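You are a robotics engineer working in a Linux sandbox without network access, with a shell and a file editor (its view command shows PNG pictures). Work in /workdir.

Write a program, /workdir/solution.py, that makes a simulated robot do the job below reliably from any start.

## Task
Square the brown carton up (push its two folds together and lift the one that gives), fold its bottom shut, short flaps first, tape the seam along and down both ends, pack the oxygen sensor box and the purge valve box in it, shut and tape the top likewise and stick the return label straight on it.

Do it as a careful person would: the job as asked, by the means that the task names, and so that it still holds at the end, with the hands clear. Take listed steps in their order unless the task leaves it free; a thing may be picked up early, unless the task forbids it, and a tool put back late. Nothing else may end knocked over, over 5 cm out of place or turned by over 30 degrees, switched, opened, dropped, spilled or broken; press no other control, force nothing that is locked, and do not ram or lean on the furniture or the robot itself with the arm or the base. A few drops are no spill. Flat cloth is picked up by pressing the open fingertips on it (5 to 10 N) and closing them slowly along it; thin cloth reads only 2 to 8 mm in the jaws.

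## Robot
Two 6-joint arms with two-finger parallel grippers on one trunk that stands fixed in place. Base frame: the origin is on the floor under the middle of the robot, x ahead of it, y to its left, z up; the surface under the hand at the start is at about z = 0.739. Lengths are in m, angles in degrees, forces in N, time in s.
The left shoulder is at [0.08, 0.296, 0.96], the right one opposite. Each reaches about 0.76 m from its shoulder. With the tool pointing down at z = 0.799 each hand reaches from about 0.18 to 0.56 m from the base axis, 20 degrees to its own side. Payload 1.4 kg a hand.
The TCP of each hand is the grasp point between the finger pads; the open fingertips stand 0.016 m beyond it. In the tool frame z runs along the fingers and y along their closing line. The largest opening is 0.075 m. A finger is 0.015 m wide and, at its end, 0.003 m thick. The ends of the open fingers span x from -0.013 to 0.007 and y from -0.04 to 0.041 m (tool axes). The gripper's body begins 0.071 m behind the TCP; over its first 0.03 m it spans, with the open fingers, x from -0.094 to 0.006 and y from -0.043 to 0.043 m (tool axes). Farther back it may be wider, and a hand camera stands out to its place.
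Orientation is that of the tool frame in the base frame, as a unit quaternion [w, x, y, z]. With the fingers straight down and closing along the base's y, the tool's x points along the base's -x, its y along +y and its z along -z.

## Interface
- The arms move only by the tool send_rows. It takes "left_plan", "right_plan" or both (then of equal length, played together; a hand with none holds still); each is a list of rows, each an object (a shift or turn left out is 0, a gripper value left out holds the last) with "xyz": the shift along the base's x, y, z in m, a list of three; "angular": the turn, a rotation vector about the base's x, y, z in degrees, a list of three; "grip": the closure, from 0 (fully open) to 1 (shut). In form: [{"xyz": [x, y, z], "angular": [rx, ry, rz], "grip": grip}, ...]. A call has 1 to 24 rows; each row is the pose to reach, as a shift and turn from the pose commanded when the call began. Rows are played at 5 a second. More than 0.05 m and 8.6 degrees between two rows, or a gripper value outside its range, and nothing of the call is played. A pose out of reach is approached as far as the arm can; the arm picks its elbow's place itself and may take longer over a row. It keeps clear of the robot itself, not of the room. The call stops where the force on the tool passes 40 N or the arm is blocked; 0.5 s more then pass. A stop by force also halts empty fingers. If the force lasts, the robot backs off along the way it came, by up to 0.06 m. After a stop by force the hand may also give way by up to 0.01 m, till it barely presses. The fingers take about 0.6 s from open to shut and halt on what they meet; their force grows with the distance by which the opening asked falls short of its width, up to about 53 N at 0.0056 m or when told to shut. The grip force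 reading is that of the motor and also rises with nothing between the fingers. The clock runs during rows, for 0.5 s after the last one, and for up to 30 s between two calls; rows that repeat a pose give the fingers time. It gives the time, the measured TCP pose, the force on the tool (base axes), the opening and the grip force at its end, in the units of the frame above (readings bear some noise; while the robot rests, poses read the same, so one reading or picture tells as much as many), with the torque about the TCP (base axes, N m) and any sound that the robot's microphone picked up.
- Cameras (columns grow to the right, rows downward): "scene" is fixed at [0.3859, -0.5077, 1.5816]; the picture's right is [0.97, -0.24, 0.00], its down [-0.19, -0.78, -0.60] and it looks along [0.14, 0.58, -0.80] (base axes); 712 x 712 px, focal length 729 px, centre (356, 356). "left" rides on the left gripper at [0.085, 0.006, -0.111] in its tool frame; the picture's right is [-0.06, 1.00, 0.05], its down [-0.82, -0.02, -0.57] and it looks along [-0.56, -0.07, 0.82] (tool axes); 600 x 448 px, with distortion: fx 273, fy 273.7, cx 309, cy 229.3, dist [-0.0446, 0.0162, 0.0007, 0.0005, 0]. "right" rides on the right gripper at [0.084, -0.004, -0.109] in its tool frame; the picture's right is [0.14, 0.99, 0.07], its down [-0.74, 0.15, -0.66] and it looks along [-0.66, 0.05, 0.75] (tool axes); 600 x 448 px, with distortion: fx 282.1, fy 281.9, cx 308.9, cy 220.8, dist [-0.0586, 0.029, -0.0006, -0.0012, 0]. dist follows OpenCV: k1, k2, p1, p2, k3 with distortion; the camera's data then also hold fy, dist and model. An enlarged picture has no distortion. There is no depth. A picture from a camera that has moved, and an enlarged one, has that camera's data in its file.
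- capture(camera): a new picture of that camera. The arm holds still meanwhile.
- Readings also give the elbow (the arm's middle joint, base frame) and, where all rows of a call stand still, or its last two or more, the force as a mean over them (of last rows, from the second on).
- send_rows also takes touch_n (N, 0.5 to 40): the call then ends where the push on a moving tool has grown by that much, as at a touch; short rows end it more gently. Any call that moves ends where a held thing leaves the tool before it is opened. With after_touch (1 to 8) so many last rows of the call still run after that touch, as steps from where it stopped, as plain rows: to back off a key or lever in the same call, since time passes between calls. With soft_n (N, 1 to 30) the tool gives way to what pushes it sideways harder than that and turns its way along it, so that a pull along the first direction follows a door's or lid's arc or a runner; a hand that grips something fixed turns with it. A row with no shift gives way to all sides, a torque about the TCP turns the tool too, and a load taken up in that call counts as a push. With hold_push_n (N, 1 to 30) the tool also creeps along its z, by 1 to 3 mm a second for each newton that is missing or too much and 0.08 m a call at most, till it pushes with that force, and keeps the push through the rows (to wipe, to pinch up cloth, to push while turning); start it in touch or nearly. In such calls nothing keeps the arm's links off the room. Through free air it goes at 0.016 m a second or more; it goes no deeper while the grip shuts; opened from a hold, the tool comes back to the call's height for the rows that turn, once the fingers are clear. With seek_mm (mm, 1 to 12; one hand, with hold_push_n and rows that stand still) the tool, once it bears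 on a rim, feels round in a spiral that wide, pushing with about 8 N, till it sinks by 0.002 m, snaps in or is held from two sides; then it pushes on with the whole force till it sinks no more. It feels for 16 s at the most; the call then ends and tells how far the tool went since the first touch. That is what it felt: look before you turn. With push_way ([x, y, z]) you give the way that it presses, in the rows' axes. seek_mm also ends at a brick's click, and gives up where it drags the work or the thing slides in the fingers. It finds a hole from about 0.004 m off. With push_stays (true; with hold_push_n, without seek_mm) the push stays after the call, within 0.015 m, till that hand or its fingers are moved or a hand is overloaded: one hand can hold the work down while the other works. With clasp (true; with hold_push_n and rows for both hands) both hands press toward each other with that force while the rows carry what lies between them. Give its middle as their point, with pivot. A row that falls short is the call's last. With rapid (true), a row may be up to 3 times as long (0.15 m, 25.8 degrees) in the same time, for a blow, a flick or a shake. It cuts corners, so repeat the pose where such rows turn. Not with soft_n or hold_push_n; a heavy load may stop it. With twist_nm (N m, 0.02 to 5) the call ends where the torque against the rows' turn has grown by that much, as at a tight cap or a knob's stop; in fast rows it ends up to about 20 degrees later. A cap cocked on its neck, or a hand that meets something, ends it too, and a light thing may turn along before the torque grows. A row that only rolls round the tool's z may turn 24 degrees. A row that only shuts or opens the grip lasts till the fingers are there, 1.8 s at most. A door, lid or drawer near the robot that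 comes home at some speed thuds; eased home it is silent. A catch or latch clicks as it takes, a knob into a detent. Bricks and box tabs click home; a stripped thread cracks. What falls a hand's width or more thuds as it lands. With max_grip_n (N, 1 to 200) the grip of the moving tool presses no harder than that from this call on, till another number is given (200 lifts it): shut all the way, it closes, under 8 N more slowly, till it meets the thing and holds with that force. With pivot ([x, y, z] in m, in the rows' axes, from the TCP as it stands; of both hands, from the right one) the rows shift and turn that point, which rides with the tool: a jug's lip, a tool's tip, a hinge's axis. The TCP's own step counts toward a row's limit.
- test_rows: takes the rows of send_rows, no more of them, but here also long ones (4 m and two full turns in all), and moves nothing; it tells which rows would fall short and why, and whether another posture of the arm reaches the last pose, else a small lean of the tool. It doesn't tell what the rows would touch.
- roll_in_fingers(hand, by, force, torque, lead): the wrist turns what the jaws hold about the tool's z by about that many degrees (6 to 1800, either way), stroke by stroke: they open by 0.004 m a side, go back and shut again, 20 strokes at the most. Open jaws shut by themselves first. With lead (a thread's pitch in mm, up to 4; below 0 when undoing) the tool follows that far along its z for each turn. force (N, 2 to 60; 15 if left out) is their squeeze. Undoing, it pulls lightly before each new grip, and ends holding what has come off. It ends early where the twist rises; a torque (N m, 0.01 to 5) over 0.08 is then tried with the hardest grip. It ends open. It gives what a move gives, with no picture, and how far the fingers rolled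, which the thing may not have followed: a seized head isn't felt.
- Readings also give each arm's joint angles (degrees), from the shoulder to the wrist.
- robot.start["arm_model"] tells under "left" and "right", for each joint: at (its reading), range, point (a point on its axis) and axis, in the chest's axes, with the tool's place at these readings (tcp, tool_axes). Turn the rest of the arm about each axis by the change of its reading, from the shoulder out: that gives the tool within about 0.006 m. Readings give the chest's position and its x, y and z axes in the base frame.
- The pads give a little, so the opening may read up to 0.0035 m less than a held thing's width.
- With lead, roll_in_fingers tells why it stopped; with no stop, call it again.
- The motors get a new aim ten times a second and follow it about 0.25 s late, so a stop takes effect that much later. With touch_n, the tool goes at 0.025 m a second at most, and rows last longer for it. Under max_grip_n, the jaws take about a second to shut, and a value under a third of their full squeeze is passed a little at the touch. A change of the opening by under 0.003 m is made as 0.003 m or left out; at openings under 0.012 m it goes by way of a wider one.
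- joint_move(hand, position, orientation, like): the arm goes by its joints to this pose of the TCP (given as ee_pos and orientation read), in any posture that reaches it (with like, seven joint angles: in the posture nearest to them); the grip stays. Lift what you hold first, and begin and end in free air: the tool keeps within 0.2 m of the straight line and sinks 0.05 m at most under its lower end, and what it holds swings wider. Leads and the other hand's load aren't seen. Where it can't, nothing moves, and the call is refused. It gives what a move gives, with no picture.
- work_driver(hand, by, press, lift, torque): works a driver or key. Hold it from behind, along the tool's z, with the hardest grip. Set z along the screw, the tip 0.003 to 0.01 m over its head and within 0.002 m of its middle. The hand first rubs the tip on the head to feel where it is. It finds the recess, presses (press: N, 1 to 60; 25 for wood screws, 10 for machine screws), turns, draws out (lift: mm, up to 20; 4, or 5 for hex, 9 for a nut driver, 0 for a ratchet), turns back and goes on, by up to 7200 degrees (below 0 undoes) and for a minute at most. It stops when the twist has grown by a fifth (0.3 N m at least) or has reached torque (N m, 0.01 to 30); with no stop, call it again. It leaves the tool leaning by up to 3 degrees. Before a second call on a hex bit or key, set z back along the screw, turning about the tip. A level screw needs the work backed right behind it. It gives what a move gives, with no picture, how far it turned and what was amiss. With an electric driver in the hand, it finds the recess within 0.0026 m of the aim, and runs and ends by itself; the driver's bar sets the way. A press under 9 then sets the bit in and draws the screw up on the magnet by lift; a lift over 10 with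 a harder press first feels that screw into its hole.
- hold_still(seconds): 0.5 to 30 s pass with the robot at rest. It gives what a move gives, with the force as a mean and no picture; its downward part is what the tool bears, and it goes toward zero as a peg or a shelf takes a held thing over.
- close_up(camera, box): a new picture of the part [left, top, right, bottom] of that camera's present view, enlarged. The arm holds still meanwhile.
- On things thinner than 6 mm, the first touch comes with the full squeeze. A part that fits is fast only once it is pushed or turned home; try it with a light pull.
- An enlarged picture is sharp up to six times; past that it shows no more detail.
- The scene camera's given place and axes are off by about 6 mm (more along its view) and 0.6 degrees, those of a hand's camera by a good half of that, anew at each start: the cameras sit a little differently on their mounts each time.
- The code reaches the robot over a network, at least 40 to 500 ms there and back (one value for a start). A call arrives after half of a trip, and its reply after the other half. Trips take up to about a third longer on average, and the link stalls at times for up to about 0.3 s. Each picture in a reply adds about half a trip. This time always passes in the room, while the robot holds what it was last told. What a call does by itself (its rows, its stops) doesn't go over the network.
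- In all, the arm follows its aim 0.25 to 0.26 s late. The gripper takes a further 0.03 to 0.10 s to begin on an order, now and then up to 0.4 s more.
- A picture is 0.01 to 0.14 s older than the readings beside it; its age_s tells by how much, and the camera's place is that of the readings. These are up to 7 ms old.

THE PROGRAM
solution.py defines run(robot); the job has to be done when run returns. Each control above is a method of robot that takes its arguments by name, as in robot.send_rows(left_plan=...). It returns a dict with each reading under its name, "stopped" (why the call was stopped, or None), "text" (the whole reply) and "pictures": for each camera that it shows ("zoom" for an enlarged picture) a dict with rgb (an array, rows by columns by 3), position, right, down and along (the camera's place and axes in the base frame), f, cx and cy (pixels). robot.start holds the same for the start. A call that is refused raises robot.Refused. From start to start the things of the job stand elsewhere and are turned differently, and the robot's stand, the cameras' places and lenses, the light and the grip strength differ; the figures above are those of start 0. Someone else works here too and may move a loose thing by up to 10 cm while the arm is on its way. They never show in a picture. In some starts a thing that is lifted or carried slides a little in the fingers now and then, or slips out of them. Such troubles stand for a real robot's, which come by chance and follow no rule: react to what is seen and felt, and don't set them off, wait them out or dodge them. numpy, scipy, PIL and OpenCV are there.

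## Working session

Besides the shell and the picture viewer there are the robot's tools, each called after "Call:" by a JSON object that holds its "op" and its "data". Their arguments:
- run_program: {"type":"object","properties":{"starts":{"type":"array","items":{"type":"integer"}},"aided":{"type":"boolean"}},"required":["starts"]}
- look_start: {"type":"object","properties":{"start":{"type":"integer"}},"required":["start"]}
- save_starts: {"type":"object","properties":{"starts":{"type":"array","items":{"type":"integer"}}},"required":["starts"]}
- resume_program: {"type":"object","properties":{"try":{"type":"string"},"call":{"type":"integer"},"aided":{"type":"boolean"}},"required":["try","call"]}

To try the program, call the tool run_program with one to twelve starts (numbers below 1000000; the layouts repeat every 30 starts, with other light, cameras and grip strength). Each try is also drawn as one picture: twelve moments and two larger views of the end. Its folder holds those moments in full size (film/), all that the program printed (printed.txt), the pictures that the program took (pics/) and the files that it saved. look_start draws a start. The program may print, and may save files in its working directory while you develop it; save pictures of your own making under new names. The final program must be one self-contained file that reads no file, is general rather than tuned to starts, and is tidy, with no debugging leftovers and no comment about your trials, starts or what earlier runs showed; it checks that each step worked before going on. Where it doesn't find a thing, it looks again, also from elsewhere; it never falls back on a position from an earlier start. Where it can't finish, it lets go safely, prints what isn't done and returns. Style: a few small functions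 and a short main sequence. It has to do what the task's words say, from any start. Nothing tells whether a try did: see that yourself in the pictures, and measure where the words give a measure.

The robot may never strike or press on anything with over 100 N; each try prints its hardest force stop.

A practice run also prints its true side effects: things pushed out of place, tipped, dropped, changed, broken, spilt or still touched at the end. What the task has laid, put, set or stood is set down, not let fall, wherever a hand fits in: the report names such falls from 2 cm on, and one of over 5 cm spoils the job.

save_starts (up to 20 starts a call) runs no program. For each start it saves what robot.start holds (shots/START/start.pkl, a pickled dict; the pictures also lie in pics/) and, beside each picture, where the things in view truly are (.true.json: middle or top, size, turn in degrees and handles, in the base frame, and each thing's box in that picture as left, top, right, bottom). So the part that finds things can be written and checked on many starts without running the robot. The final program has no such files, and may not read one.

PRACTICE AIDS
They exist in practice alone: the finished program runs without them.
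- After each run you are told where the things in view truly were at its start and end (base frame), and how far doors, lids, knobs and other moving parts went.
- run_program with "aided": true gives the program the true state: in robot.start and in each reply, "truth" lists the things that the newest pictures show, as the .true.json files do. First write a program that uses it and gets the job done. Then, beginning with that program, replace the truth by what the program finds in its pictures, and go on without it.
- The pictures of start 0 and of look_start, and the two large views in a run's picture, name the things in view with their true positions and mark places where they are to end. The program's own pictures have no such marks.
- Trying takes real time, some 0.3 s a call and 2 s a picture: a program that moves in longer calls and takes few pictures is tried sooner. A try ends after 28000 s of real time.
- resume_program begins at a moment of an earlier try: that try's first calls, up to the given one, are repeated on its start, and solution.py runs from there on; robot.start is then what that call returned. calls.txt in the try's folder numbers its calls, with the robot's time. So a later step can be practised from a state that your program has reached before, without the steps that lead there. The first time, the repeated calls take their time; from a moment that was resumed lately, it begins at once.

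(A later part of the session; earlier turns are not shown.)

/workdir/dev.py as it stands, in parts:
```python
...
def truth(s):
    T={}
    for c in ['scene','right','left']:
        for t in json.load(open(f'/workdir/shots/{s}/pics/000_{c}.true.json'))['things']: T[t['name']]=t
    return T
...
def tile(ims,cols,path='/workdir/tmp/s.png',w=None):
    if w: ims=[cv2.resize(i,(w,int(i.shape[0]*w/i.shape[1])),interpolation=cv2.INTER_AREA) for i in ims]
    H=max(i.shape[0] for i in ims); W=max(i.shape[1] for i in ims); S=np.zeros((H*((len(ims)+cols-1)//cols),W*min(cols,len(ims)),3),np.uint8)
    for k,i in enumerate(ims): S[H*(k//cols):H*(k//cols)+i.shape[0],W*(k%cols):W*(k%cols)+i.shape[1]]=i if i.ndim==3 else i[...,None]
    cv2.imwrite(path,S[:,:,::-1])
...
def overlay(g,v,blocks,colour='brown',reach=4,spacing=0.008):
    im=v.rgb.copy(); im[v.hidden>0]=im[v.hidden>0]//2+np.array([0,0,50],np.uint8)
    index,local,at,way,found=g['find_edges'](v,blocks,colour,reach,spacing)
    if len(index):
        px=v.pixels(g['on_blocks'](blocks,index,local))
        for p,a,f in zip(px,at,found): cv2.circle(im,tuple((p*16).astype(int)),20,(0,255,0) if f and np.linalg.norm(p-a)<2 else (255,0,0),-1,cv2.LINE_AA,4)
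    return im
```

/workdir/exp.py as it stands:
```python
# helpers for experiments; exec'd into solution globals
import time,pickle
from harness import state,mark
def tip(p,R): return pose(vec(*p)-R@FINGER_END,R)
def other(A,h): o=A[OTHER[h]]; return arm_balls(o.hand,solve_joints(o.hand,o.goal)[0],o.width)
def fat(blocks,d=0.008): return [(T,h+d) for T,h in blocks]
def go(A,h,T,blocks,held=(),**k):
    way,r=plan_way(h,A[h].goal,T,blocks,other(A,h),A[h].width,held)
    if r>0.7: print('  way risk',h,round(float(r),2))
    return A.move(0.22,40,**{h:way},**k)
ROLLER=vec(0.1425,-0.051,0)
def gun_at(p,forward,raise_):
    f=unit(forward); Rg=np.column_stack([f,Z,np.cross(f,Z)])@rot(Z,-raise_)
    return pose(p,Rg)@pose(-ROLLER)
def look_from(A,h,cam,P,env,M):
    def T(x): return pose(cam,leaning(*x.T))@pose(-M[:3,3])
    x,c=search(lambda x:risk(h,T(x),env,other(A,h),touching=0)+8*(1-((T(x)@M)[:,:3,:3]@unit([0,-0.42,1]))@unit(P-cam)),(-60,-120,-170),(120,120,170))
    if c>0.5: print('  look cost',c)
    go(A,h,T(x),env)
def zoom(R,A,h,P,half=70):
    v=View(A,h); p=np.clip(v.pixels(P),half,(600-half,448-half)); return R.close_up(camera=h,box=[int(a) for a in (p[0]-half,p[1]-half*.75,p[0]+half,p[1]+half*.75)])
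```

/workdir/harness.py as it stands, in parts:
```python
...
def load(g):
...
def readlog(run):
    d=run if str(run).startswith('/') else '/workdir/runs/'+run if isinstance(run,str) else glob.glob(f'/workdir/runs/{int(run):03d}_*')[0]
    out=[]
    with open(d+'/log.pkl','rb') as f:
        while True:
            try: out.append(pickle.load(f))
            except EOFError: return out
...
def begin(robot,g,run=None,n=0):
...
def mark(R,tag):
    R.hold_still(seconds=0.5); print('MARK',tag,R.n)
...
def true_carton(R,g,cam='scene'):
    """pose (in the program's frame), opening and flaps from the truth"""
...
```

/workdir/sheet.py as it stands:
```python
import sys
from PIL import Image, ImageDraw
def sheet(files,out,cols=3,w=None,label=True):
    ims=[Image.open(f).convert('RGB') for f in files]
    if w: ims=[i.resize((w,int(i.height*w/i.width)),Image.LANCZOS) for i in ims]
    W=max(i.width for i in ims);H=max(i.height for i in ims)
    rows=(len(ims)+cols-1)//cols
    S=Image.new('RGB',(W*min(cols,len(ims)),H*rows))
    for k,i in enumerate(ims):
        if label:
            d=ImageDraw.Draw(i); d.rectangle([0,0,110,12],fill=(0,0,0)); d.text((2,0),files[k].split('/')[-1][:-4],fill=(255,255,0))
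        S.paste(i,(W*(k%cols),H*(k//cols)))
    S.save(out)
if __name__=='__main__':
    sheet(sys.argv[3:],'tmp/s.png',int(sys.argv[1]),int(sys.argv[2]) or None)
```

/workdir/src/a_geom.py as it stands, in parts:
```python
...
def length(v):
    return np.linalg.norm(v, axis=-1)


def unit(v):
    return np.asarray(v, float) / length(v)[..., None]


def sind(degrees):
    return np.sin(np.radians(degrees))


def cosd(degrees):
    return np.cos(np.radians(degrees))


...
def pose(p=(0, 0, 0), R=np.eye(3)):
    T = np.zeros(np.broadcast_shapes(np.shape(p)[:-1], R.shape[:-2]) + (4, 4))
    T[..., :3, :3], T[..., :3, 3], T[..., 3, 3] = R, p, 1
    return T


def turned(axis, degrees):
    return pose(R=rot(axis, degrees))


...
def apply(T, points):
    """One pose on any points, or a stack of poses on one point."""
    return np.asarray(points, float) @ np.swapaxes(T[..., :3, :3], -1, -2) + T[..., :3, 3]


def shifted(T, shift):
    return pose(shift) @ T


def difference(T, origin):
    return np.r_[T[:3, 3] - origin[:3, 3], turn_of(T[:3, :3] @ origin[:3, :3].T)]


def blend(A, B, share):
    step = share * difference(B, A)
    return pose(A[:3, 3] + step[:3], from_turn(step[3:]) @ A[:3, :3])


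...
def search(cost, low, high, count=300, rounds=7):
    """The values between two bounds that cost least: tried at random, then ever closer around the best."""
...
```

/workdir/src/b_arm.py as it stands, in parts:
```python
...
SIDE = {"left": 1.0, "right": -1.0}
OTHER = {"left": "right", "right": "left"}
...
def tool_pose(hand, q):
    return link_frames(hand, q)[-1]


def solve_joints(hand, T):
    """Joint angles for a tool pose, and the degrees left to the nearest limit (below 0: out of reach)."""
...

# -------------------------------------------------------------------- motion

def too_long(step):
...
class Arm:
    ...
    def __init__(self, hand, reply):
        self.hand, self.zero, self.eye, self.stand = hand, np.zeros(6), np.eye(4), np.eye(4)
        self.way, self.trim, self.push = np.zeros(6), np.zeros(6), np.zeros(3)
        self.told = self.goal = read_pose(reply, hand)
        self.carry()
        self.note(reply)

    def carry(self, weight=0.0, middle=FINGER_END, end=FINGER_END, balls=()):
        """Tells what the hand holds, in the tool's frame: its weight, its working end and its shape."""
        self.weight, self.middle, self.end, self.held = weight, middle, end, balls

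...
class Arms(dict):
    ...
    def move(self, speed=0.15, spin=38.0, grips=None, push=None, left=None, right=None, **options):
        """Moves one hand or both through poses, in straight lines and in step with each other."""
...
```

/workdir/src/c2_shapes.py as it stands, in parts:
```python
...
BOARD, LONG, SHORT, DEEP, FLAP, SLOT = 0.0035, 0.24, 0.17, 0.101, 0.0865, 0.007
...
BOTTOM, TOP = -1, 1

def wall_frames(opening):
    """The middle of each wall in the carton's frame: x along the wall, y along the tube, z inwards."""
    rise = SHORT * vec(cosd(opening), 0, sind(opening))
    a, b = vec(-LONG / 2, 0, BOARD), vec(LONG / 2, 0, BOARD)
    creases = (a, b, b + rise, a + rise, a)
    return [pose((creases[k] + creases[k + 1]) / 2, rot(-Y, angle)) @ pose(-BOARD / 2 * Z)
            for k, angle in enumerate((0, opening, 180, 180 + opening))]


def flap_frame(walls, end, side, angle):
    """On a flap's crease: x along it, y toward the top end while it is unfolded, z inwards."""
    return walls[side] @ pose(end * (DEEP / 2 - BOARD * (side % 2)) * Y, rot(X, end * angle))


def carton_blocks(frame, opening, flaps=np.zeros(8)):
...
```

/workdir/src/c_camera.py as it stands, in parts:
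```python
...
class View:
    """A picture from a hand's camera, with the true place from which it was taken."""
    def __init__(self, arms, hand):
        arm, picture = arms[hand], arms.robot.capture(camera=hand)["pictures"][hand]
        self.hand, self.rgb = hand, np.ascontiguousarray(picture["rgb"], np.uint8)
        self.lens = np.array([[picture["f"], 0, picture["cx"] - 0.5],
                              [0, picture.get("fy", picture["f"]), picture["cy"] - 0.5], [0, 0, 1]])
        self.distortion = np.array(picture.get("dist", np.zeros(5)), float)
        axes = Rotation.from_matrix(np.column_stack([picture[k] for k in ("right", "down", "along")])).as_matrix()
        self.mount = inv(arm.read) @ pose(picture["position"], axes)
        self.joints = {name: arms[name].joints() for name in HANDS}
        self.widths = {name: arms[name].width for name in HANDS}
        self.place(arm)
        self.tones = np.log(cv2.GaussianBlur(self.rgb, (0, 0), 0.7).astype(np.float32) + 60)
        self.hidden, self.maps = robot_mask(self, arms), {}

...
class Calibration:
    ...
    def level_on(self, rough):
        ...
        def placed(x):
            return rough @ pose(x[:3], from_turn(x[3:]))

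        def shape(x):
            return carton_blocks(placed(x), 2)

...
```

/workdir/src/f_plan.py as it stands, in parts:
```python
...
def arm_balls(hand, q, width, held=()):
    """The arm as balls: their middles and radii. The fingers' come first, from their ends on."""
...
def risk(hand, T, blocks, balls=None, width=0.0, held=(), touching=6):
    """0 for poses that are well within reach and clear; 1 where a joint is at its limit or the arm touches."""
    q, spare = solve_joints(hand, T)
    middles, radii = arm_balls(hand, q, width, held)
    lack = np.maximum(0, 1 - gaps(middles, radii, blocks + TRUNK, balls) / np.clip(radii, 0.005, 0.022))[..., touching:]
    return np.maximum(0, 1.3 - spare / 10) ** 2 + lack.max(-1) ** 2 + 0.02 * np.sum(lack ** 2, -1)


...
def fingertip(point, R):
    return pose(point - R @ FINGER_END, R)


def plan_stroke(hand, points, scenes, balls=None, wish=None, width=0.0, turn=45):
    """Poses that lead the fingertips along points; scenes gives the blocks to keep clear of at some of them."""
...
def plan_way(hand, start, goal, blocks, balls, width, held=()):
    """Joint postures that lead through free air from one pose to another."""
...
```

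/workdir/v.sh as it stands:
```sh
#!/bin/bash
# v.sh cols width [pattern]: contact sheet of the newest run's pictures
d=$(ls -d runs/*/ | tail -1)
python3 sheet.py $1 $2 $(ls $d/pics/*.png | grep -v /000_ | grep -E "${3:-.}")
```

View /workdir/tmp/s.png

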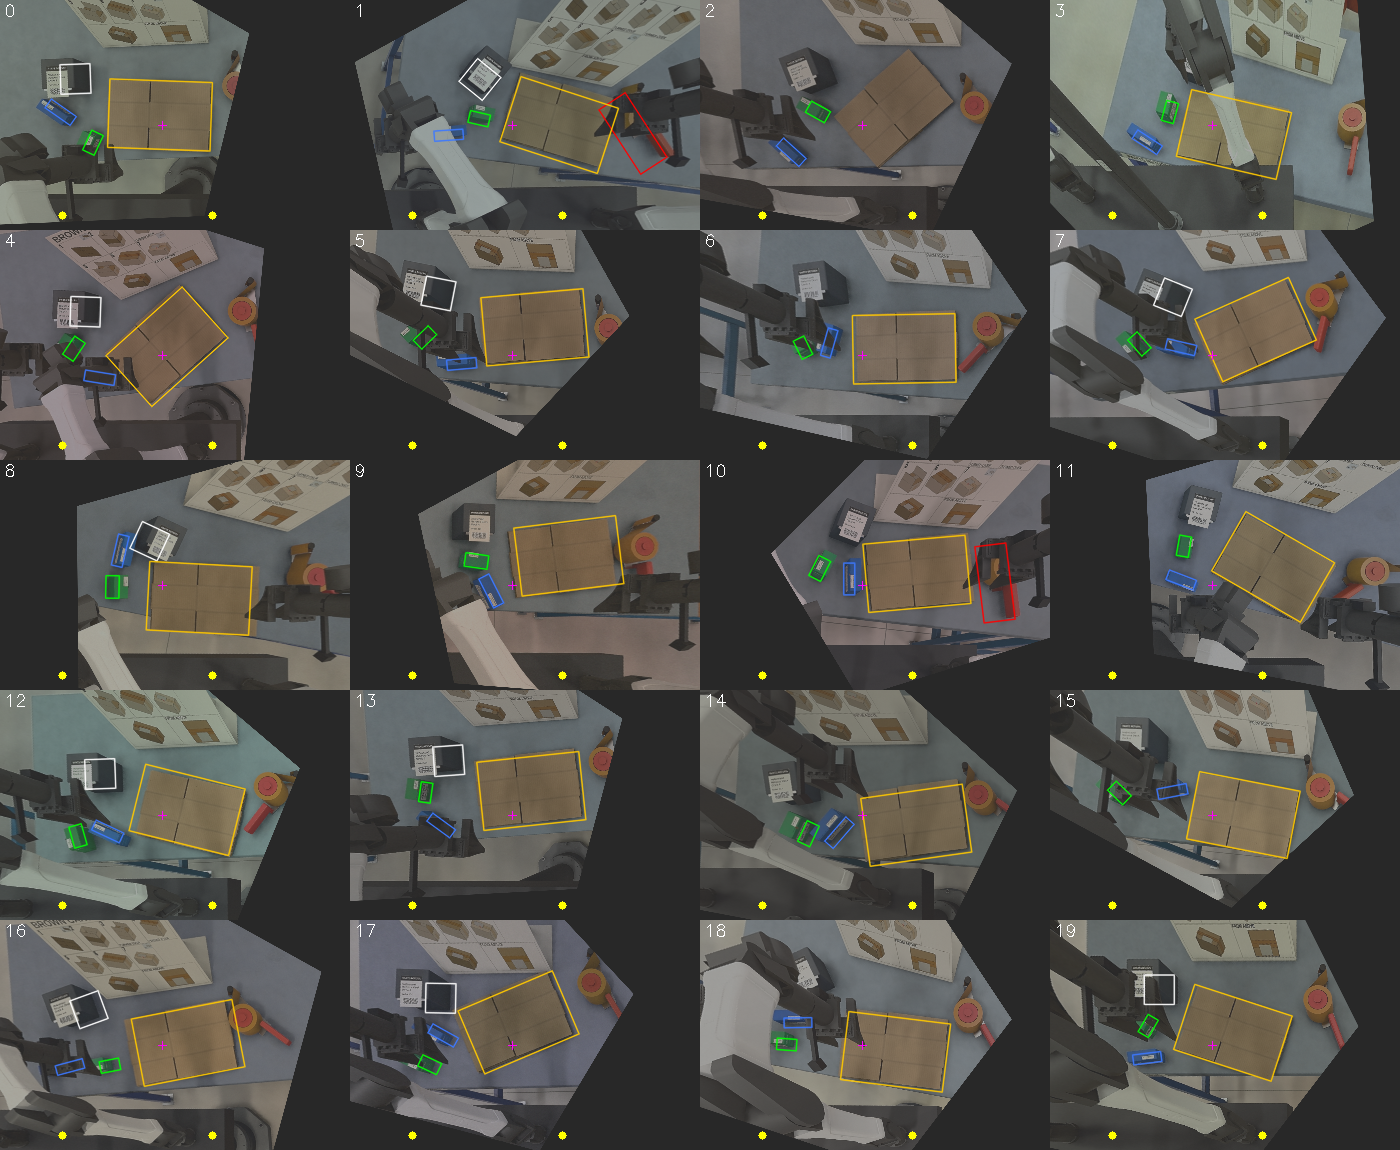

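```bash
cd /workdir && python3 - <<'E'
import re
p='src/c2_shapes.py'; s=open(p).read()
s=s.replace('''def wall_frames(opening):
    """The middle of each wall in the carton's frame: x along the wall, y along the tube, z inwards."""
    rise = SHORT * vec(cosd(opening), 0, sind(opening))
    a, b = vec(-LONG / 2, 0, BOARD), vec(LONG / 2, 0, BOARD)
''','''def tube_middle(opening):
    """The carton's frame, from the outside of its front wall: x along that wall, y toward the top end, z inwards."""
    return pose(BOARD * Z + SHORT / 2 * vec(cosd(opening), 0, sind(opening)))


def wall_frames(opening):
    """The middle of each wall in the carton's frame: x along the wall, y along the tube, z inwards."""
    rise = SHORT * vec(cosd(opening), 0, sind(opening))
    a, b = (-LONG * X - rise) / 2, (LONG * X - rise) / 2
''')
open(p,'w').write(s)
p='src/c_camera.py'; s=open(p).read()
s=s.replace("return carton_blocks(placed(x), 2)","return carton_blocks(placed(x) @ tube_middle(2), 2)")
open(p,'w').write(s)
E
cat > src/g_bench.py <<'E'


# ------------------------------------------------- what is known of the work

class Carton:
    def __init__(self, frame, opening=2.0, flaps=np.zeros(8)):
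        self.frame, self.opening, self.flaps = frame, opening, np.array(flaps, float)

    def blocks(self):
        return carton_blocks(self.frame, self.opening, self.flaps)

    def moved(self, frame):
        return Carton(frame, self.opening, self.flaps)

    def upper_end(self):
        return TOP if self.frame[2, 1] > 0 else BOTTOM

    def face(self):
        """The middle of the upper end when it is shut: x along the seam, z up."""
        return self.frame @ turned(X, -90 * self.upper_end()) @ pose((DEEP + BOARD) / 2 * Z)

    def upper_flaps(self):
        return self.flaps[4:] if self.upper_end() == TOP else self.flaps[:4]

    def folded(self, sides, angle):
        carton = self.moved(self.frame)
        carton.upper_flaps()[list(sides)] = angle
        return carton

    def on_flap(self, side, angle, radius, off=0.0):
        """A point over the outside of an upper flap."""
        end = self.upper_end()
        return apply(self.frame @ flap_frame(wall_frames(self.opening), end, side, angle), (0, end * radius, -BOARD / 2 - off))

    def lowest(self):
        return min(T[2, 3] - abs(T[2, :3]) @ half for T, half in self.blocks())

    def at_height(self, z):
        return self.moved(shifted(self.frame, (z - self.lowest()) * Z))


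class Bench:
    """The table with the things on it, and the arms' ways between them."""

    def __init__(self, arms, level, carton, things):
        self.arms, self.level, self.carton, self.things = arms, level, carton, things

    def blocks(self, carton=None, without=()):
        table = (pose((0.75, -0.2, self.level - 0.05)), vec(0.55, 1, 0.05))
        return [table] + [block for name, block in self.things.items() if name not in without] + (carton or self.carton).blocks()

    def balls(self, hand, T=None):
        arm = self.arms[hand]
        return arm_balls(hand, solve_joints(hand, arm.goal if T is None else T)[0], arm.width, arm.held)

    def go(self, hand, T, closure=None):
        arm = self.arms[hand]
        way, worst = plan_way(hand, arm.goal, T, self.blocks(), self.balls(OTHER[hand]), arm.width, arm.held)
        note("way", hand, worst, 0.6)
        self.arms.move(0.22, 40, None if closure is None else {hand: closure}, **{hand: way})

    def look(self, hand, point, side, distance=0.36):
        """Takes a view of a point, from that side of it as far as the arm can."""
        mount, blocks, other = self.arms[hand].mount, self.blocks(), self.balls(OTHER[hand])
        blocks = [(T, half + 0.02) for T, half in blocks]

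        def cost(q):
            T = tool_pose(hand, q)
            sight = point - (T @ mount)[:, :3, 3]
            return risk(hand, T, blocks, other, 0.0, self.arms[hand].held, 0) + 30 * (length(sight) - distance) ** 2 \
                + 8 * (1 - np.sum((T @ mount)[:, :3, :3] @ unit((0, -0.3, 1)) * unit(sight), 1)) + (1 + unit(sight) @ unit(side))

        self.go(hand, tool_pose(hand, search(cost, (-80, -40, 30, -60, -75, -105), (80, 70, 150, 80, 75, 105))[0]))
        return View(self.arms, hand)
E
cat > src/h_turn.py <<'E'


# -------------------------------------------------------- turning the carton

CLASP_FORCE, CLASP_WIDTH = 6.0, 0.05


def plan_clasp(bench, stages, driver):
    """Poses for both hands on the end walls: the driver's two fingertips turn the carton about the other's one."""
    shares, other = np.linspace(0, 1, len(stages)), OTHER[driver]
    scenes = {k: bench.blocks(stages[k]) for k in (0, 2, len(stages) // 2, len(stages) - 3, len(stages) - 1)}

    def on_wall(hand, x, k):
        return apply(stages[k].frame, vec(-SIDE[hand] * (LONG / 2 + BOARD), 0, x[..., 3]))

    def poses(x, k):
        lean = x[..., 1] + shares[k] * (x[..., 2] - x[..., 1])
        return fingertip(on_wall(driver, x, k), stages[k].frame[:3, :3] @ rot(X, x[..., 0]) @ rot(Y, 90 * SIDE[driver] + lean))

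    def cost(x):
        return sum(risk(driver, poses(x, k), blocks, None, CLASP_WIDTH) for k, blocks in scenes.items()) \
            + ((x[:, 1] - x[:, 2]) / 150) ** 2 + (x[:, 3] / 0.08) ** 2

    x, worst = search(cost, (-180, -55, -55, -0.04), (180, 55, 55, 0.04))
    along, worse = plan_stroke(other, [on_wall(other, x, k) for k in range(len(stages))], scenes)
    return worst + worse, driver, {driver: [poses(x, k) for k in range(len(stages))], other: along}


def carry_carton(bench, goal):
    """Clasps the carton by its end walls, lifts it and sets it down in another frame."""
    arms, carton = bench.arms, bench.carton
    stages = [carton] + [carton.moved(blend(carton.frame, goal, share)).at_height(bench.level + 0.025)
                         for share in np.linspace(0, 1, 7)] + [carton.moved(goal).at_height(bench.level - 0.002)]
    worst, driver, paths = min((plan_clasp(bench, stages, hand) for hand in HANDS), key=lambda plan: plan[0])
    note("clasp", driver, worst)

    def apart(k, gap):
        return {hand: shifted(paths[hand][k], -SIDE[hand] * gap * stages[k].frame[:3, 0]) for hand in HANDS}

    def squeeze(k):
        return {hand: SIDE[hand] * CLASP_FORCE * stages[k].frame[:3, 0] for hand in HANDS}

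    for hand, T in apart(0, 0.02).items():
        bench.go(hand, T, 1 - CLASP_WIDTH / 0.075 * (hand == driver))
    arms.move(0.05, **apart(0, 0))
    arms.move(push=squeeze(0), **{hand: [path[0]] * 2 for hand, path in paths.items()})
    probe("clasped")
    arms.move(0.08, 30, push=squeeze(-1), **{hand: path[1:-1] for hand, path in paths.items()})
    probe("turned", stages[-2])
    arms.move(0.04, push=squeeze(-1), **apart(-1, 0))
    arms.move(**{hand: [path[-1]] * 2 for hand, path in paths.items()})
    arms.move(0.06, **apart(-1, 0.02))
    bench.carton = stages[-1].at_height(bench.level)
E
python3 - <<'E'
p='/workdir/src/b_arm.py'; s=open(p).read()
s=s.replace('''# -------------------------------------------------------------------- motion
''','''def camera_pose(picture):
    axes = np.column_stack([picture[axis] for axis in ("right", "down", "along")])
    return pose(picture["position"], Rotation.from_matrix(axes).as_matrix())


# -------------------------------------------------------------------- motion
''')
s=s.replace('''        self.carry()
        self.note(reply)
''','''        self.mount = np.eye(4)
        self.carry()
        self.note(reply)
''')
open(p,'w').write(s)
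p='/workdir/src/c_camera.py'; s=open(p).read()
s=s.replace('''        axes = Rotation.from_matrix(np.column_stack([picture[k] for k in ("right", "down", "along")])).as_matrix()
        self.mount = inv(arm.read) @ pose(picture["position"], axes)
''','''        self.mount = arm.mount = inv(arm.read) @ camera_pose(picture)
''')
open(p,'w').write(s)
E
cat >> exp.py <<'E'
DEV={}
def note(what,hand,value,least=0.0):
    if value>=least: print(f'  {what} {hand} {value:.2f}')
def cdiff(a,b):
    d=difference(a.frame,b.frame); return f"d {(d[:3]*1000).round()} {d[3:].round(1)} open {a.opening-b.opening:.1f} flaps {(a.flaps-b.flaps).round()}"
def probe(tag,expect=None):
    R=DEV.get('R')
    if R is None or not R.truth: return
    t=Carton(*harness.true_carton(R,globals())); e=expect or DEV['B'].carton; d=difference(t.frame,e.frame)
    print(f"[{R.n}] {tag}: off {(d[:3]*1000).round().astype(int)} {d[3:].round(1)} open {t.opening:.0f} flaps {t.flaps.round().astype(int)}",'F',*[R.A[h].force.round().astype(int) for h in HANDS]); return t
def resume(robot,run,n):
    R,A=harness.begin(robot,globals(),run,n); W=R.mem['W']; DEV['R']=R
    for h in HANDS:
        if np.allclose(getattr(A[h],'mount',np.eye(4)),np.eye(4)): View(A,h)
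    things={k:(W@pose(t['centre'],rot(Z,t['yaw'])),np.array(t['size'])/2) for k,n in dict(blue='oxygen sensor box',green='purge valve box',feeder='label feeder',label='return label',gun='red tape gun').items() for t in [R.truth.get(n)] if t}
    B=DEV['B']=Bench(A,R.mem['C'][2,3],Carton(*harness.true_carton(R,globals())),things)
    return R,A,B
def sync(B): B.carton=Carton(*harness.true_carton(DEV['R'],globals()))
E
cat > solution.py <<'E'
import sys; sys.path.insert(0,'/workdir')
import harness,dev; harness.load(globals()); exec(open('/workdir/exp.py').read())
def run(robot):
    R,A,B=resume(robot,'019_start0',74)
    A.move(left=shifted(A['left'].goal,(-0.03,0,0.02)),right=shifted(A['right'].goal,(0,0,0.1))); probe('start'); sync(B)
    t=time.time()
    goal=pose((0.44,-0.17,0.9),rot(Z,-85)@rot(X,-90))
    carry_carton(B,goal); probe('down'); sync(B)
    P=B.carton.frame[:3,3]
    vs=[B.look('left',P,(-0.4,0.7,0.7)),B.look('right',P,(-0.4,-0.7,0.7))]
    dev.tile([dev.overlay(globals(),v,B.carton.blocks()) for v in vs],2)
    mark(R,'standing')
E
```

```text
(no output)
```

Call:
{"op": "resume_program", "data": {"try": "019_start0", "call": 74, "aided": true}}

```text
start 0: the program ran to its end; ended at 173 s after 24 calls; force stops 0; side effects: none; picture: runs/025_start0/film.png
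truly, at the start (base frame, m): brown carton middle [0.465, -0.003, 0.741], turned -92.0 degrees; oxygen sensor box middle [0.473, 0.309, 0.757], turned 55.0 degrees; brown carton inside top [0.42, -0.001, 0.827], turned -92.0 degrees; purge valve box middle [0.351, 0.18, 0.76], turned -25.0 degrees; return label middle [0.58, 0.249, 0.814], turned -88.0 degrees; brown carton front bottom flap middle [0.371, 0.001, 0.741], turned to 0.0 degrees (shut 90.0, open 0.0); brown carton left bottom flap middle [0.376, 0.036, 0.748], turned to 0.0 degrees (shut 90.0, open 0.0); brown carton back bottom flap middle [0.364, -0.168, 0.751], turned to 0.0 degrees (shut 90.0, open 0.0); brown carton right bottom flap middle [0.366, -0.204, 0.744], turned to -0.0 degrees (shut 90.0, open 0.0); brown carton left wall middle [0.466, 0.033, 0.748], turned to 2.0 degrees (shut 90.0, open 0.0); brown carton back wall middle [0.458, -0.172, 0.751], turned to 178.0 degrees (shut 90.0, open 0.0); brown carton right wall middle [0.456, -0.208, 0.744], turned to 2.0 degrees (shut 90.0, open 0.0); brown carton left top flap middle [0.556, 0.029, 0.748], turned to 0.0 degrees (shut 90.0, open 0.0); brown carton front top flap middle [0.558, -0.006, 0.741], turned to 0.0 degrees (shut 90.0, open 0.0); brown carton back top flap middle [0.551, -0.176, 0.751], turned to 0.0 degrees (shut 90.0, open 0.0); label feeder middle [0.606, 0.25, 0.776], turned -88.0 degrees
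truly, at the end (base frame, m): oxygen sensor box middle [0.473, 0.309, 0.757], turned 55.0 degrees; brown carton inside top [0.385, 0.027, 0.827], turned -80.0 degrees; purge valve box middle [0.357, 0.227, 0.76], turned -2.0 degrees; return label middle [0.58, 0.249, 0.814], turned -88.0 degrees; brown carton back bottom flap middle [0.356, -0.088, 0.876], turned to -0.4 degrees (shut 90.0, open 0.0); brown carton back wall middle [0.448, -0.072, 0.875], turned to 129.8 degrees (shut 90.0, open 0.0); brown carton right bottom flap middle [0.371, -0.155, 0.806], turned to -1.3 degrees (shut 90.0, open 0.0); brown carton left bottom flap middle [0.329, 0.085, 0.809], turned to 1.2 degrees (shut 90.0, open 0.0); brown carton left wall middle [0.418, 0.101, 0.809], turned to 50.2 degrees (shut 90.0, open 0.0); brown carton right wall middle [0.46, -0.138, 0.807], turned to 50.2 degrees (shut 90.0, open 0.0); brown carton back top flap middle [0.54, -0.056, 0.876], turned to -0.6 degrees (shut 90.0, open 0.0); brown carton left top flap middle [0.506, 0.115, 0.808], turned to 2.3 degrees (shut 90.0, open 0.0); brown carton right top flap middle [0.548, -0.123, 0.807], turned to -0.0 degrees (shut 90.0, open 0.0); brown carton front bottom flap middle [0.337, 0.019, 0.741], turned to 0.8 degrees (shut 90.0, open 0.0); label feeder middle [0.606, 0.25, 0.776], turned -88.0 degrees; red tape gun middle [0.543, -0.431, 0.768], turned 33.0 degrees
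truly, parts that move: brown carton front bottom flap turns from 90 (shut) to 0 (open) degrees: 0 at the start, 0 to 0.8 on the way, 0.8 at the end; brown carton left bottom flap turns from 90 (shut) to 0 (open) degrees: 0 at the start, 0 to 1.2 on the way, 1.2 at the end; brown carton back bottom flap turns from 90 (shut) to 0 (open) degrees: 0 at the start, -1.2 to 0 on the way, -0.4 at the end; brown carton right bottom flap turns from 90 (shut) to 0 (open) degrees: -0 at the start, -1.3 to -0 on the way, -1.3 at the end; brown carton left wall turns from 90 (shut) to 0 (open) degrees: 2 at the start, 2 to 50.2 on the way, 50.2 at the end; brown carton back wall turns from 90 (shut) to 0 (open) degrees: 178 at the start, 88.2 to 178 on the way, 129.8 at the end; brown carton right wall turns from 90 (shut) to 0 (open) degrees: 2 at the start, 2 to 91.8 on the way, 50.2 at the end; brown carton left top flap turns from 90 (shut) to 0 (open) degrees: 0 at the start, 0 to 2.3 on the way, 2.3 at the end
[79] start: off [0 0 0] [0. 0. 0.] open 92 flaps [ 1 -1 -1  1  0  0 -1 10] F [ 2 -2 -1] [-1  0 -2]
  clasp left 0.13
[86] clasped: off [ 1 -1  0] [ 0.1 -0.  -0.2] open 91 flaps [ 1 -1 -1  1  0  0 -1 10] F [0 6 3] [-4 -6  0]
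[88] turned: off [ -5 133 -79] [  8.9 -89.6   1.1] open 70 flaps [ 1 -1  0  1  1  0 -1 10] F [-6  1  1] [-2  2 -1]
[92] down: off [ -4 152 -75] [ 12.5 -89.1   4.7] open 44 flaps [ 1 -1  0  1  0  0 -1  2] F [ 6 -2 -1] [ 3 -1  0]
MARK standing 98
```

```bash
cd /workdir && cat runs/025_start0/calls.txt | tail -26 | cut -c1-200; ./v.sh 3 500 scene
```

```text
73 140.4 s send_rows
74 140.5 s capture
75 140.8 s capture
76 141.0 s capture
77 141.3 s capture
78 142.8 s send_rows
79 143.0 s capture
80 143.2 s capture
81 149.6 s send_rows
82 151.3 s send_rows
83 154.1 s send_rows
84 155.2 s send_rows
85 156.3 s send_rows
86 156.4 s capture
87 161.6 s send_rows
88 161.8 s capture
89 163.4 s send_rows
90 164.5 s send_rows
91 165.7 s send_rows
92 165.8 s capture
93 166.1 s capture
94 169.1 s send_rows
95 169.2 s capture
96 171.8 s send_rows
97 172.0 s capture
98 173.3 s hold_still
```

View /workdir/tmp/s.png

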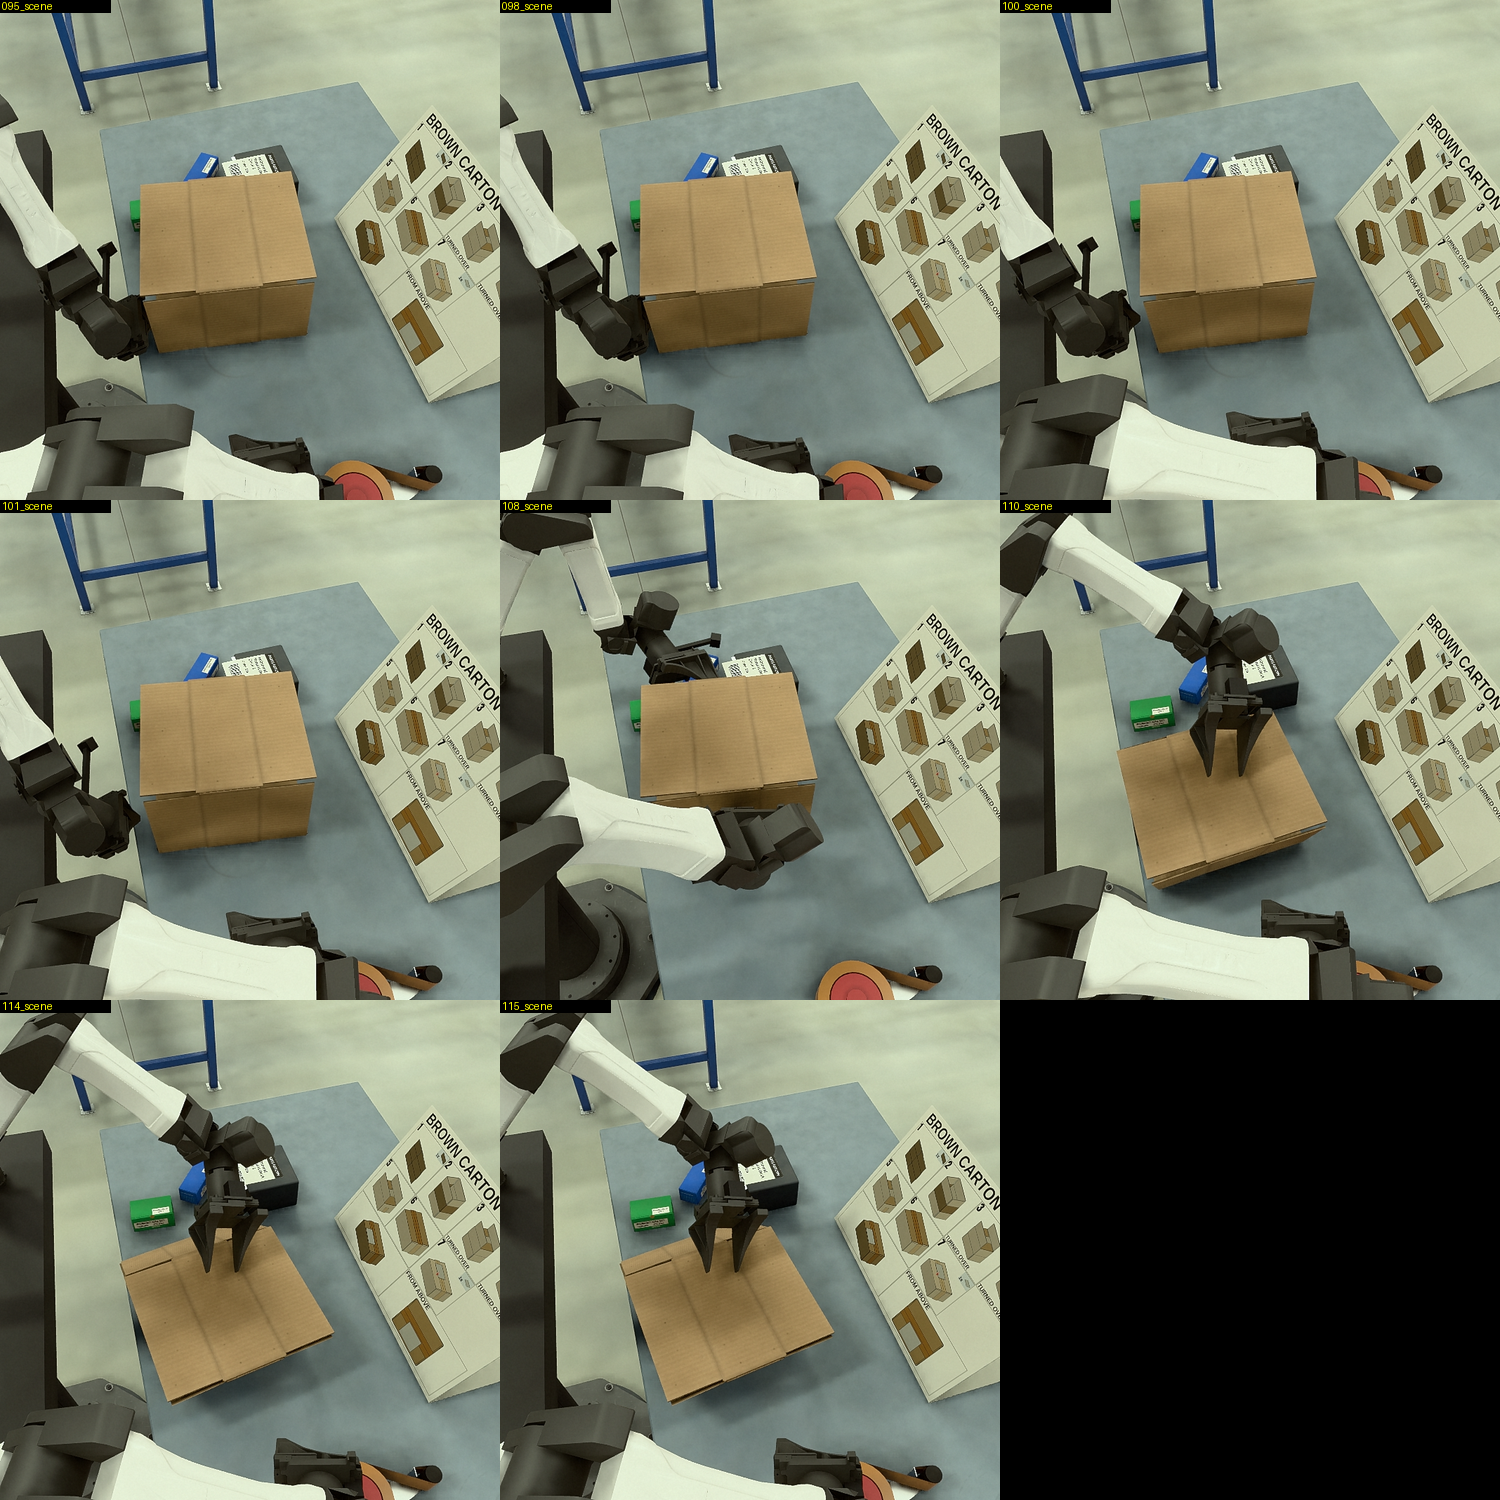

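```bash
cd /workdir && python3 - <<'E'
import harness,numpy as np
L=harness.readlog('025_start0')
for l in L:
    if l['n'] in (84,85,87):
        print(l['n'],l['reply']['text'][:330].replace('\n',' | '))
        for a,b in list(zip(l['args']['left_plan'],l['args']['right_plan']))[:12]: print(np.round(a['xyz'],3),np.round(a['angular'],0),np.round(b['xyz'],3),np.round(b['angular'],0))
        print([l['reply'][h+'_joint angles'] for h in ('left','right')])
E
ls runs/025_start0/film; python3 sheet.py 4 380 runs/025_start0/film/*.png
```

```text
84 t: 155.2 | left_ee_pos: [0.4759, 0.1656, 0.8616] | left_orientation: [0.651, 0.713, 0.261, 0.002] | left_wrist_force: [0.2, 2.0, -1.0] | left_wrist_torque: [0.01, -0.01, -0.07] | left_grip_width: 0.0495 | left_grasp_force: 0.0 | left_joint angles: [-0.6, 36.2, 0.0, 139.6, -60.8, 21.5, -93.5] | left_elbow: [0.2361, 0.302, 1.1732] | right_ee_pos: [
[-0.001 -0.014 -0.002] [0. 1. 0.] [ 0.004  0.01  -0.007] [-0.  1. -0.]
[-0.003 -0.024 -0.002] [0. 1. 0.] [ 0.005  0.02  -0.007] [-0.  1. -0.]
[[-0.6, 36.2, 0.0, 139.6, -60.8, 21.5, -93.5], [8.3, 32.1, 0.0, 105.8, 15.1, 47.7, 33.4]]
85 t: 156.3 | left_ee_pos: [0.4748, 0.1637, 0.8613] | left_orientation: [0.65, 0.714, 0.259, 0.0] | left_wrist_force: [0.1, 5.5, 2.6] | left_wrist_torque: [0.05, -0.08, 0.09] | left_grip_width: 0.0498 | left_grasp_force: 0.6 | left_joint angles: [-0.4, 36.3, 0.0, 139.6, -60.8, 21.4, -93.6] | left_elbow: [0.236, 0.3009, 1.1732] | right_ee_pos: [0.455
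[-0.008 -0.011  0.001] [-1.  0. -3.] [-0.001  0.01   0.006] [ 2. -1.  1.]
[-0.016 -0.021  0.003] [-2.  1. -6.] [-0.003  0.019  0.012] [ 3. -1.  3.]
[[-0.4, 36.3, 0.0, 139.6, -60.8, 21.4, -93.6], [8.5, 32.3, 0.0, 105.7, 15.0, 47.5, 33.3]]
87 t: 161.6 | left_ee_pos: [0.4537, -0.0554, 0.9337] | left_orientation: [0.301, 0.507, 0.628, -0.508] | left_wrist_force: [-6.4, 1.2, 0.6] | left_wrist_torque: [-0.01, -0.08, -0.05] | left_grip_width: 0.0495 | left_grasp_force: 0.0 | left_joint angles: [26.4, 40.3, 0.0, 83.1, 12.3, 25.0, -22.6] | left_elbow: [0.2308, 0.215, 1.161] | right_ee_pos: [
[0.001 0.002 0.021] [-0. -1. -1.] [-0.001  0.     0.023] [ 0. -1.  0.]
[0.006 0.005 0.037] [-0. -2. -1.] [-0.002  0.     0.036] [ 1. -1.  0.]
[ 0.007 -0.008  0.046] [ 0.  2. -0.] [ 0.001 -0.013  0.046] [ 1. -1.  0.]
[ 0.007 -0.017  0.055] [ 0.  6. -0.] [ 0.002 -0.022  0.054] [ 1. -1.  0.]
[ 0.007 -0.025  0.064] [ 1. 10. -0.] [ 0.002 -0.03   0.063] [ 1. -1.  0.]
[ 0.007 -0.033  0.073] [ 1. 13.  0.] [ 0.003 -0.038  0.072] [ 1. -1.  0.]
[ 0.007 -0.045  0.082] [ 1. 18.  0.] [ 0.004 -0.049  0.08 ] [ 1. -0.  0.]
[ 0.007 -0.056  0.091] [ 1. 23.  0.] [ 0.006 -0.06   0.083] [1. 1. 0.]
[ 0.007 -0.067  0.1  ] [ 2. 28.  0.] [ 0.007 -0.071  0.086] [1. 2. 0.]
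[ 0.007 -0.078  0.094] [ 2. 34.  1.] [ 0.009 -0.082  0.09 ] [ 2.  2. -0.]
[ 0.006 -0.089  0.099] [ 3. 39.  1.] [ 0.01  -0.092  0.093] [ 2.  2. -0.]
[ 0.006 -0.1    0.103] [ 3. 44.  1.] [ 0.012 -0.103  0.097] [ 2.  2. -0.]
[[26.4, 40.3, 0.0, 83.1, 12.3, 25.0, -22.6], [-17.2, 42.0, 0.0, 75.8, 66.4, 35.9, -4.8]]
00_140s.png
01_141s.png
02_141s.png
03_143s.png
04_143s.png
05_151s.png
06_151s.png
07_156s.png
08_162s.png
09_166s.png
10_166s.png
11_173s.png
```

View /workdir/tmp/s.png

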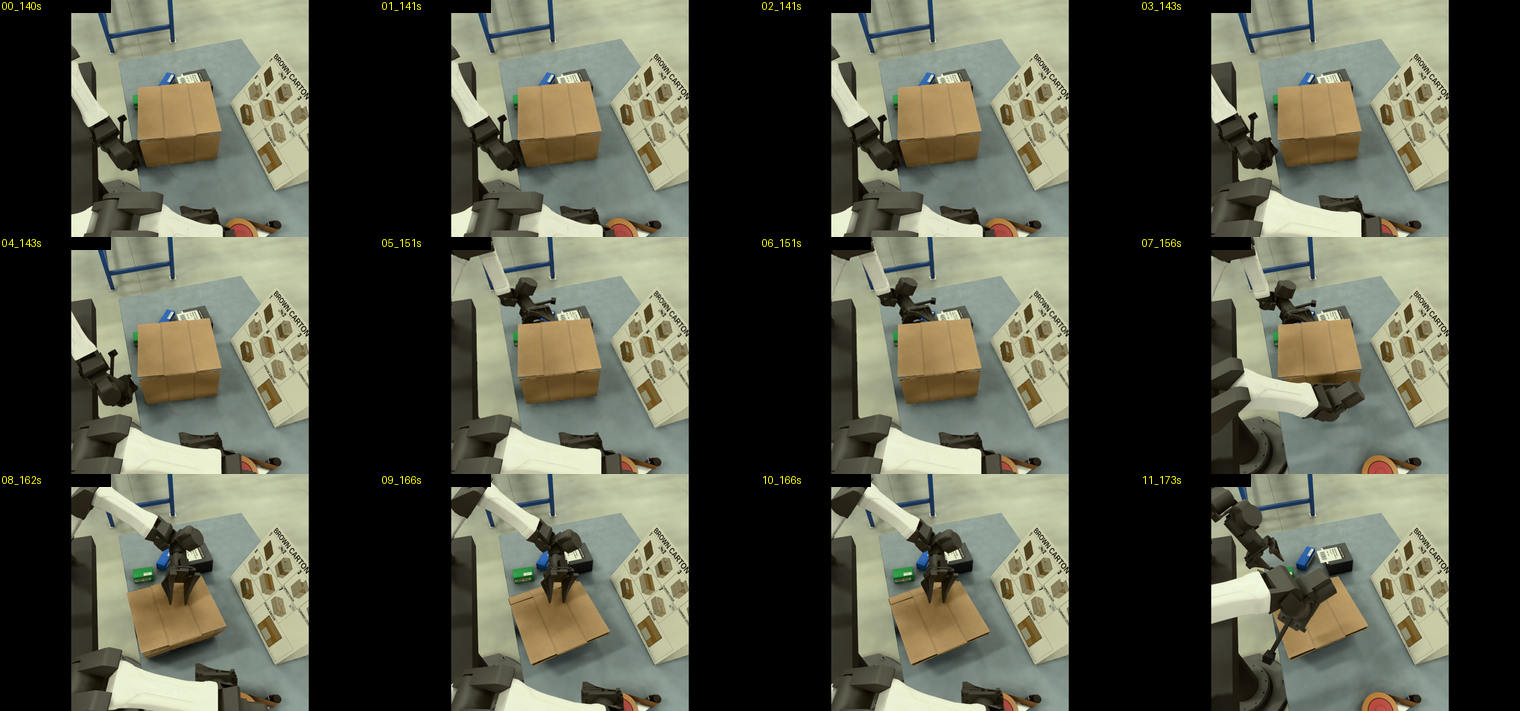

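```bash
cd /workdir && python3 - <<'E'
p='src/h_turn.py'; s=open(p).read()
s=s.replace('''    arms.move(0.08, 30, push=squeeze(-1), **{hand: path[1:-1] for hand, path in paths.items()})
    probe("turned", stages[-2])
''','''    for k in range(1, len(stages) - 1):
        arms.move(0.06, 25, push=squeeze(k), **apart(k, 0))
        probe("turned", stages[k]); print("     tips",*[(apply(inv(stages[k].frame)@arms[h].at(),FINGER_END)*1000).round() for h in HANDS])
''')
open(p,'w').write(s)
E
```

```text
(no output)
```

Call:
{"op": "resume_program", "data": {"try": "019_start0", "call": 74, "aided": true}}

```text
start 0: the program ran to its end; ended at 181 s after 36 calls; force stops 0; side effects: none; picture: runs/026_start0/film.png
truly, at the start (base frame, m): brown carton middle [0.465, -0.003, 0.741], turned -92.0 degrees; oxygen sensor box middle [0.473, 0.309, 0.757], turned 55.0 degrees; brown carton inside top [0.42, -0.001, 0.827], turned -92.0 degrees; purge valve box middle [0.351, 0.18, 0.76], turned -25.0 degrees; return label middle [0.58, 0.249, 0.814], turned -88.0 degrees; brown carton front bottom flap middle [0.371, 0.001, 0.741], turned to 0.0 degrees (shut 90.0, open 0.0); brown carton left bottom flap middle [0.376, 0.036, 0.748], turned to 0.0 degrees (shut 90.0, open 0.0); brown carton back bottom flap middle [0.364, -0.168, 0.751], turned to 0.0 degrees (shut 90.0, open 0.0); brown carton right bottom flap middle [0.366, -0.204, 0.744], turned to -0.0 degrees (shut 90.0, open 0.0); brown carton left wall middle [0.466, 0.033, 0.748], turned to 2.0 degrees (shut 90.0, open 0.0); brown carton back wall middle [0.458, -0.172, 0.751], turned to 178.0 degrees (shut 90.0, open 0.0); brown carton right wall middle [0.456, -0.208, 0.744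], turned to 2.0 degrees (shut 90.0, open 0.0); brown carton left top flap middle [0.556, 0.029, 0.748], turned to 0.0 degrees (shut 90.0, open 0.0); brown carton front top flap middle [0.558, -0.006, 0.741], turned to 0.0 degrees (shut 90.0, open 0.0); brown carton back top flap middle [0.551, -0.176, 0.751], turned to 0.0 degrees (shut 90.0, open 0.0); label feeder middle [0.606, 0.25, 0.776], turned -88.0 degrees
truly, at the end (base frame, m): oxygen sensor box middle [0.473, 0.309, 0.757], turned 55.0 degrees; brown carton inside top [0.386, 0.034, 0.827], turned -79.0 degrees; purge valve box middle [0.357, 0.227, 0.76], turned -2.0 degrees; return label middle [0.58, 0.249, 0.814], turned -88.0 degrees; brown carton back bottom flap middle [0.358, -0.081, 0.876], turned to -0.2 degrees (shut 90.0, open 0.0); brown carton right bottom flap middle [0.374, -0.147, 0.806], turned to -1.2 degrees (shut 90.0, open 0.0); brown carton back wall middle [0.45, -0.064, 0.875], turned to 129.6 degrees (shut 90.0, open 0.0); brown carton left wall middle [0.417, 0.109, 0.809], turned to 50.4 degrees (shut 90.0, open 0.0); brown carton left bottom flap middle [0.329, 0.091, 0.809], turned to 1.2 degrees (shut 90.0, open 0.0); brown carton right wall middle [0.462, -0.13, 0.807], turned to 50.4 degrees (shut 90.0, open 0.0); brown carton left top flap middle [0.506, 0.124, 0.808], turned to 2.4 degrees (shut 90.0, open 0.0); brown carton back top flap middle [0.542, -0.046, 0.876], turned to -0.6 degrees (shut 90.0, open 0.0); brown carton right top flap middle [0.551, -0.113, 0.807], turned to 0.0 degrees (shut 90.0, open 0.0); brown carton front bottom flap middle [0.338, 0.025, 0.741], turned to 0.3 degrees (shut 90.0, open 0.0); label feeder middle [0.606, 0.25, 0.776], turned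 -88.0 degrees; red tape gun middle [0.543, -0.431, 0.768], turned 33.0 degrees
truly, parts that move: brown carton front bottom flap turns from 90 (shut) to 0 (open) degrees: 0 at the start, 0 to 0.7 on the way, 0.3 at the end; brown carton left bottom flap turns from 90 (shut) to 0 (open) degrees: 0 at the start, 0 to 1.3 on the way, 1.2 at the end; brown carton back bottom flap turns from 90 (shut) to 0 (open) degrees: 0 at the start, -1.2 to 0 on the way, -0.2 at the end; brown carton right bottom flap turns from 90 (shut) to 0 (open) degrees: -0 at the start, -1.3 to -0 on the way, -1.2 at the end; brown carton left wall turns from 90 (shut) to 0 (open) degrees: 2 at the start, 2 to 50.4 on the way, 50.4 at the end; brown carton back wall turns from 90 (shut) to 0 (open) degrees: 178 at the start, 88.2 to 178 on the way, 129.6 at the end; brown carton right wall turns from 90 (shut) to 0 (open) degrees: 2 at the start, 2 to 91.8 on the way, 50.4 at the end; brown carton left top flap turns from 90 (shut) to 0 (open) degrees: 0 at the start, 0 to 2.4 on the way, 2.4 at the end
[79] start: off [0 0 0] [0. 0. 0.] open 92 flaps [ 1 -1 -1  1  0  0 -1 10] F [ 2 -2 -1] [-1  0 -2]
  clasp left 0.13
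[86] clasped: off [ 1 -1  0] [ 0.1 -0.1 -0.1] open 91 flaps [ 1 -1 -1  1  0  0 -1 10] F [1 7 2] [-5 -8  0]
[88] turned: off [-2 -1 -5] [-1.   1.8  0.1] open 89 flaps [ 1 -1 -1  1  0  0 -1 10] F [ 0  4 -5] [ 0 -6 -2]
     tips [-123.   -2.   20.] [125.  -0.  24.]
[90] turned: off [-1 -3 -5] [-0.   1.1  0.6] open 90 flaps [ 1 -1 -1  1  0  0 -1 10] F [ 1  6 -3] [-1 -5 -2]
     tips [-123.   -1.   21.] [125.   3.  24.]
[92] turned: off [-21  16 -51] [-13.4 -30.4  14.9] open 65 flaps [ 0 -1  0  1  1  0 -1 10] F [ 0  0 -1] [-1 -1 -1]
     tips [-105.  -10.   30.] [111.  -6.  28.]
[94] turned: off [ -16   46 -103] [  5.  -44.8   8.3] open 76 flaps [ 0 -1  0  1  1  0 -1 10] F [-5  1 -2] [-4  2 -1]
     tips [-103.  -15.   26.] [104. -12.  27.]
[96] turned: off [ -12   80 -106] [  6.6 -59.7   6.4] open 76 flaps [ 0 -1  0  1  1  0 -1 10] F [-2  2  0] [-4  2 -1]
     tips [-104.  -16.   24.] [103. -11.  25.]
[98] turned: off [ -7 113 -96] [  8.2 -74.6   4.3] open 76 flaps [ 0 -1  0  1  1  0 -1 10] F [-4  2  0] [-3  2 -1]
     tips [-105.  -14.   21.] [102. -10.  22.]
[100] turned: off [ -1 139 -78] [  9.7 -89.4   2. ] open 70 flaps [ 0 -1  0  1  1  0 -1 10] F [-6  1  0] [-3  2  0]
     tips [-105.  -17.   22.] [100.  -9.  20.]
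[104] down: off [ -2 160 -74] [ 12.9 -89.2   5.2] open 44 flaps [ 0 -1  0  1  0  0 -1  2] F [ 2 -2 -1] [-2  2 -1]
MARK standing 110
```

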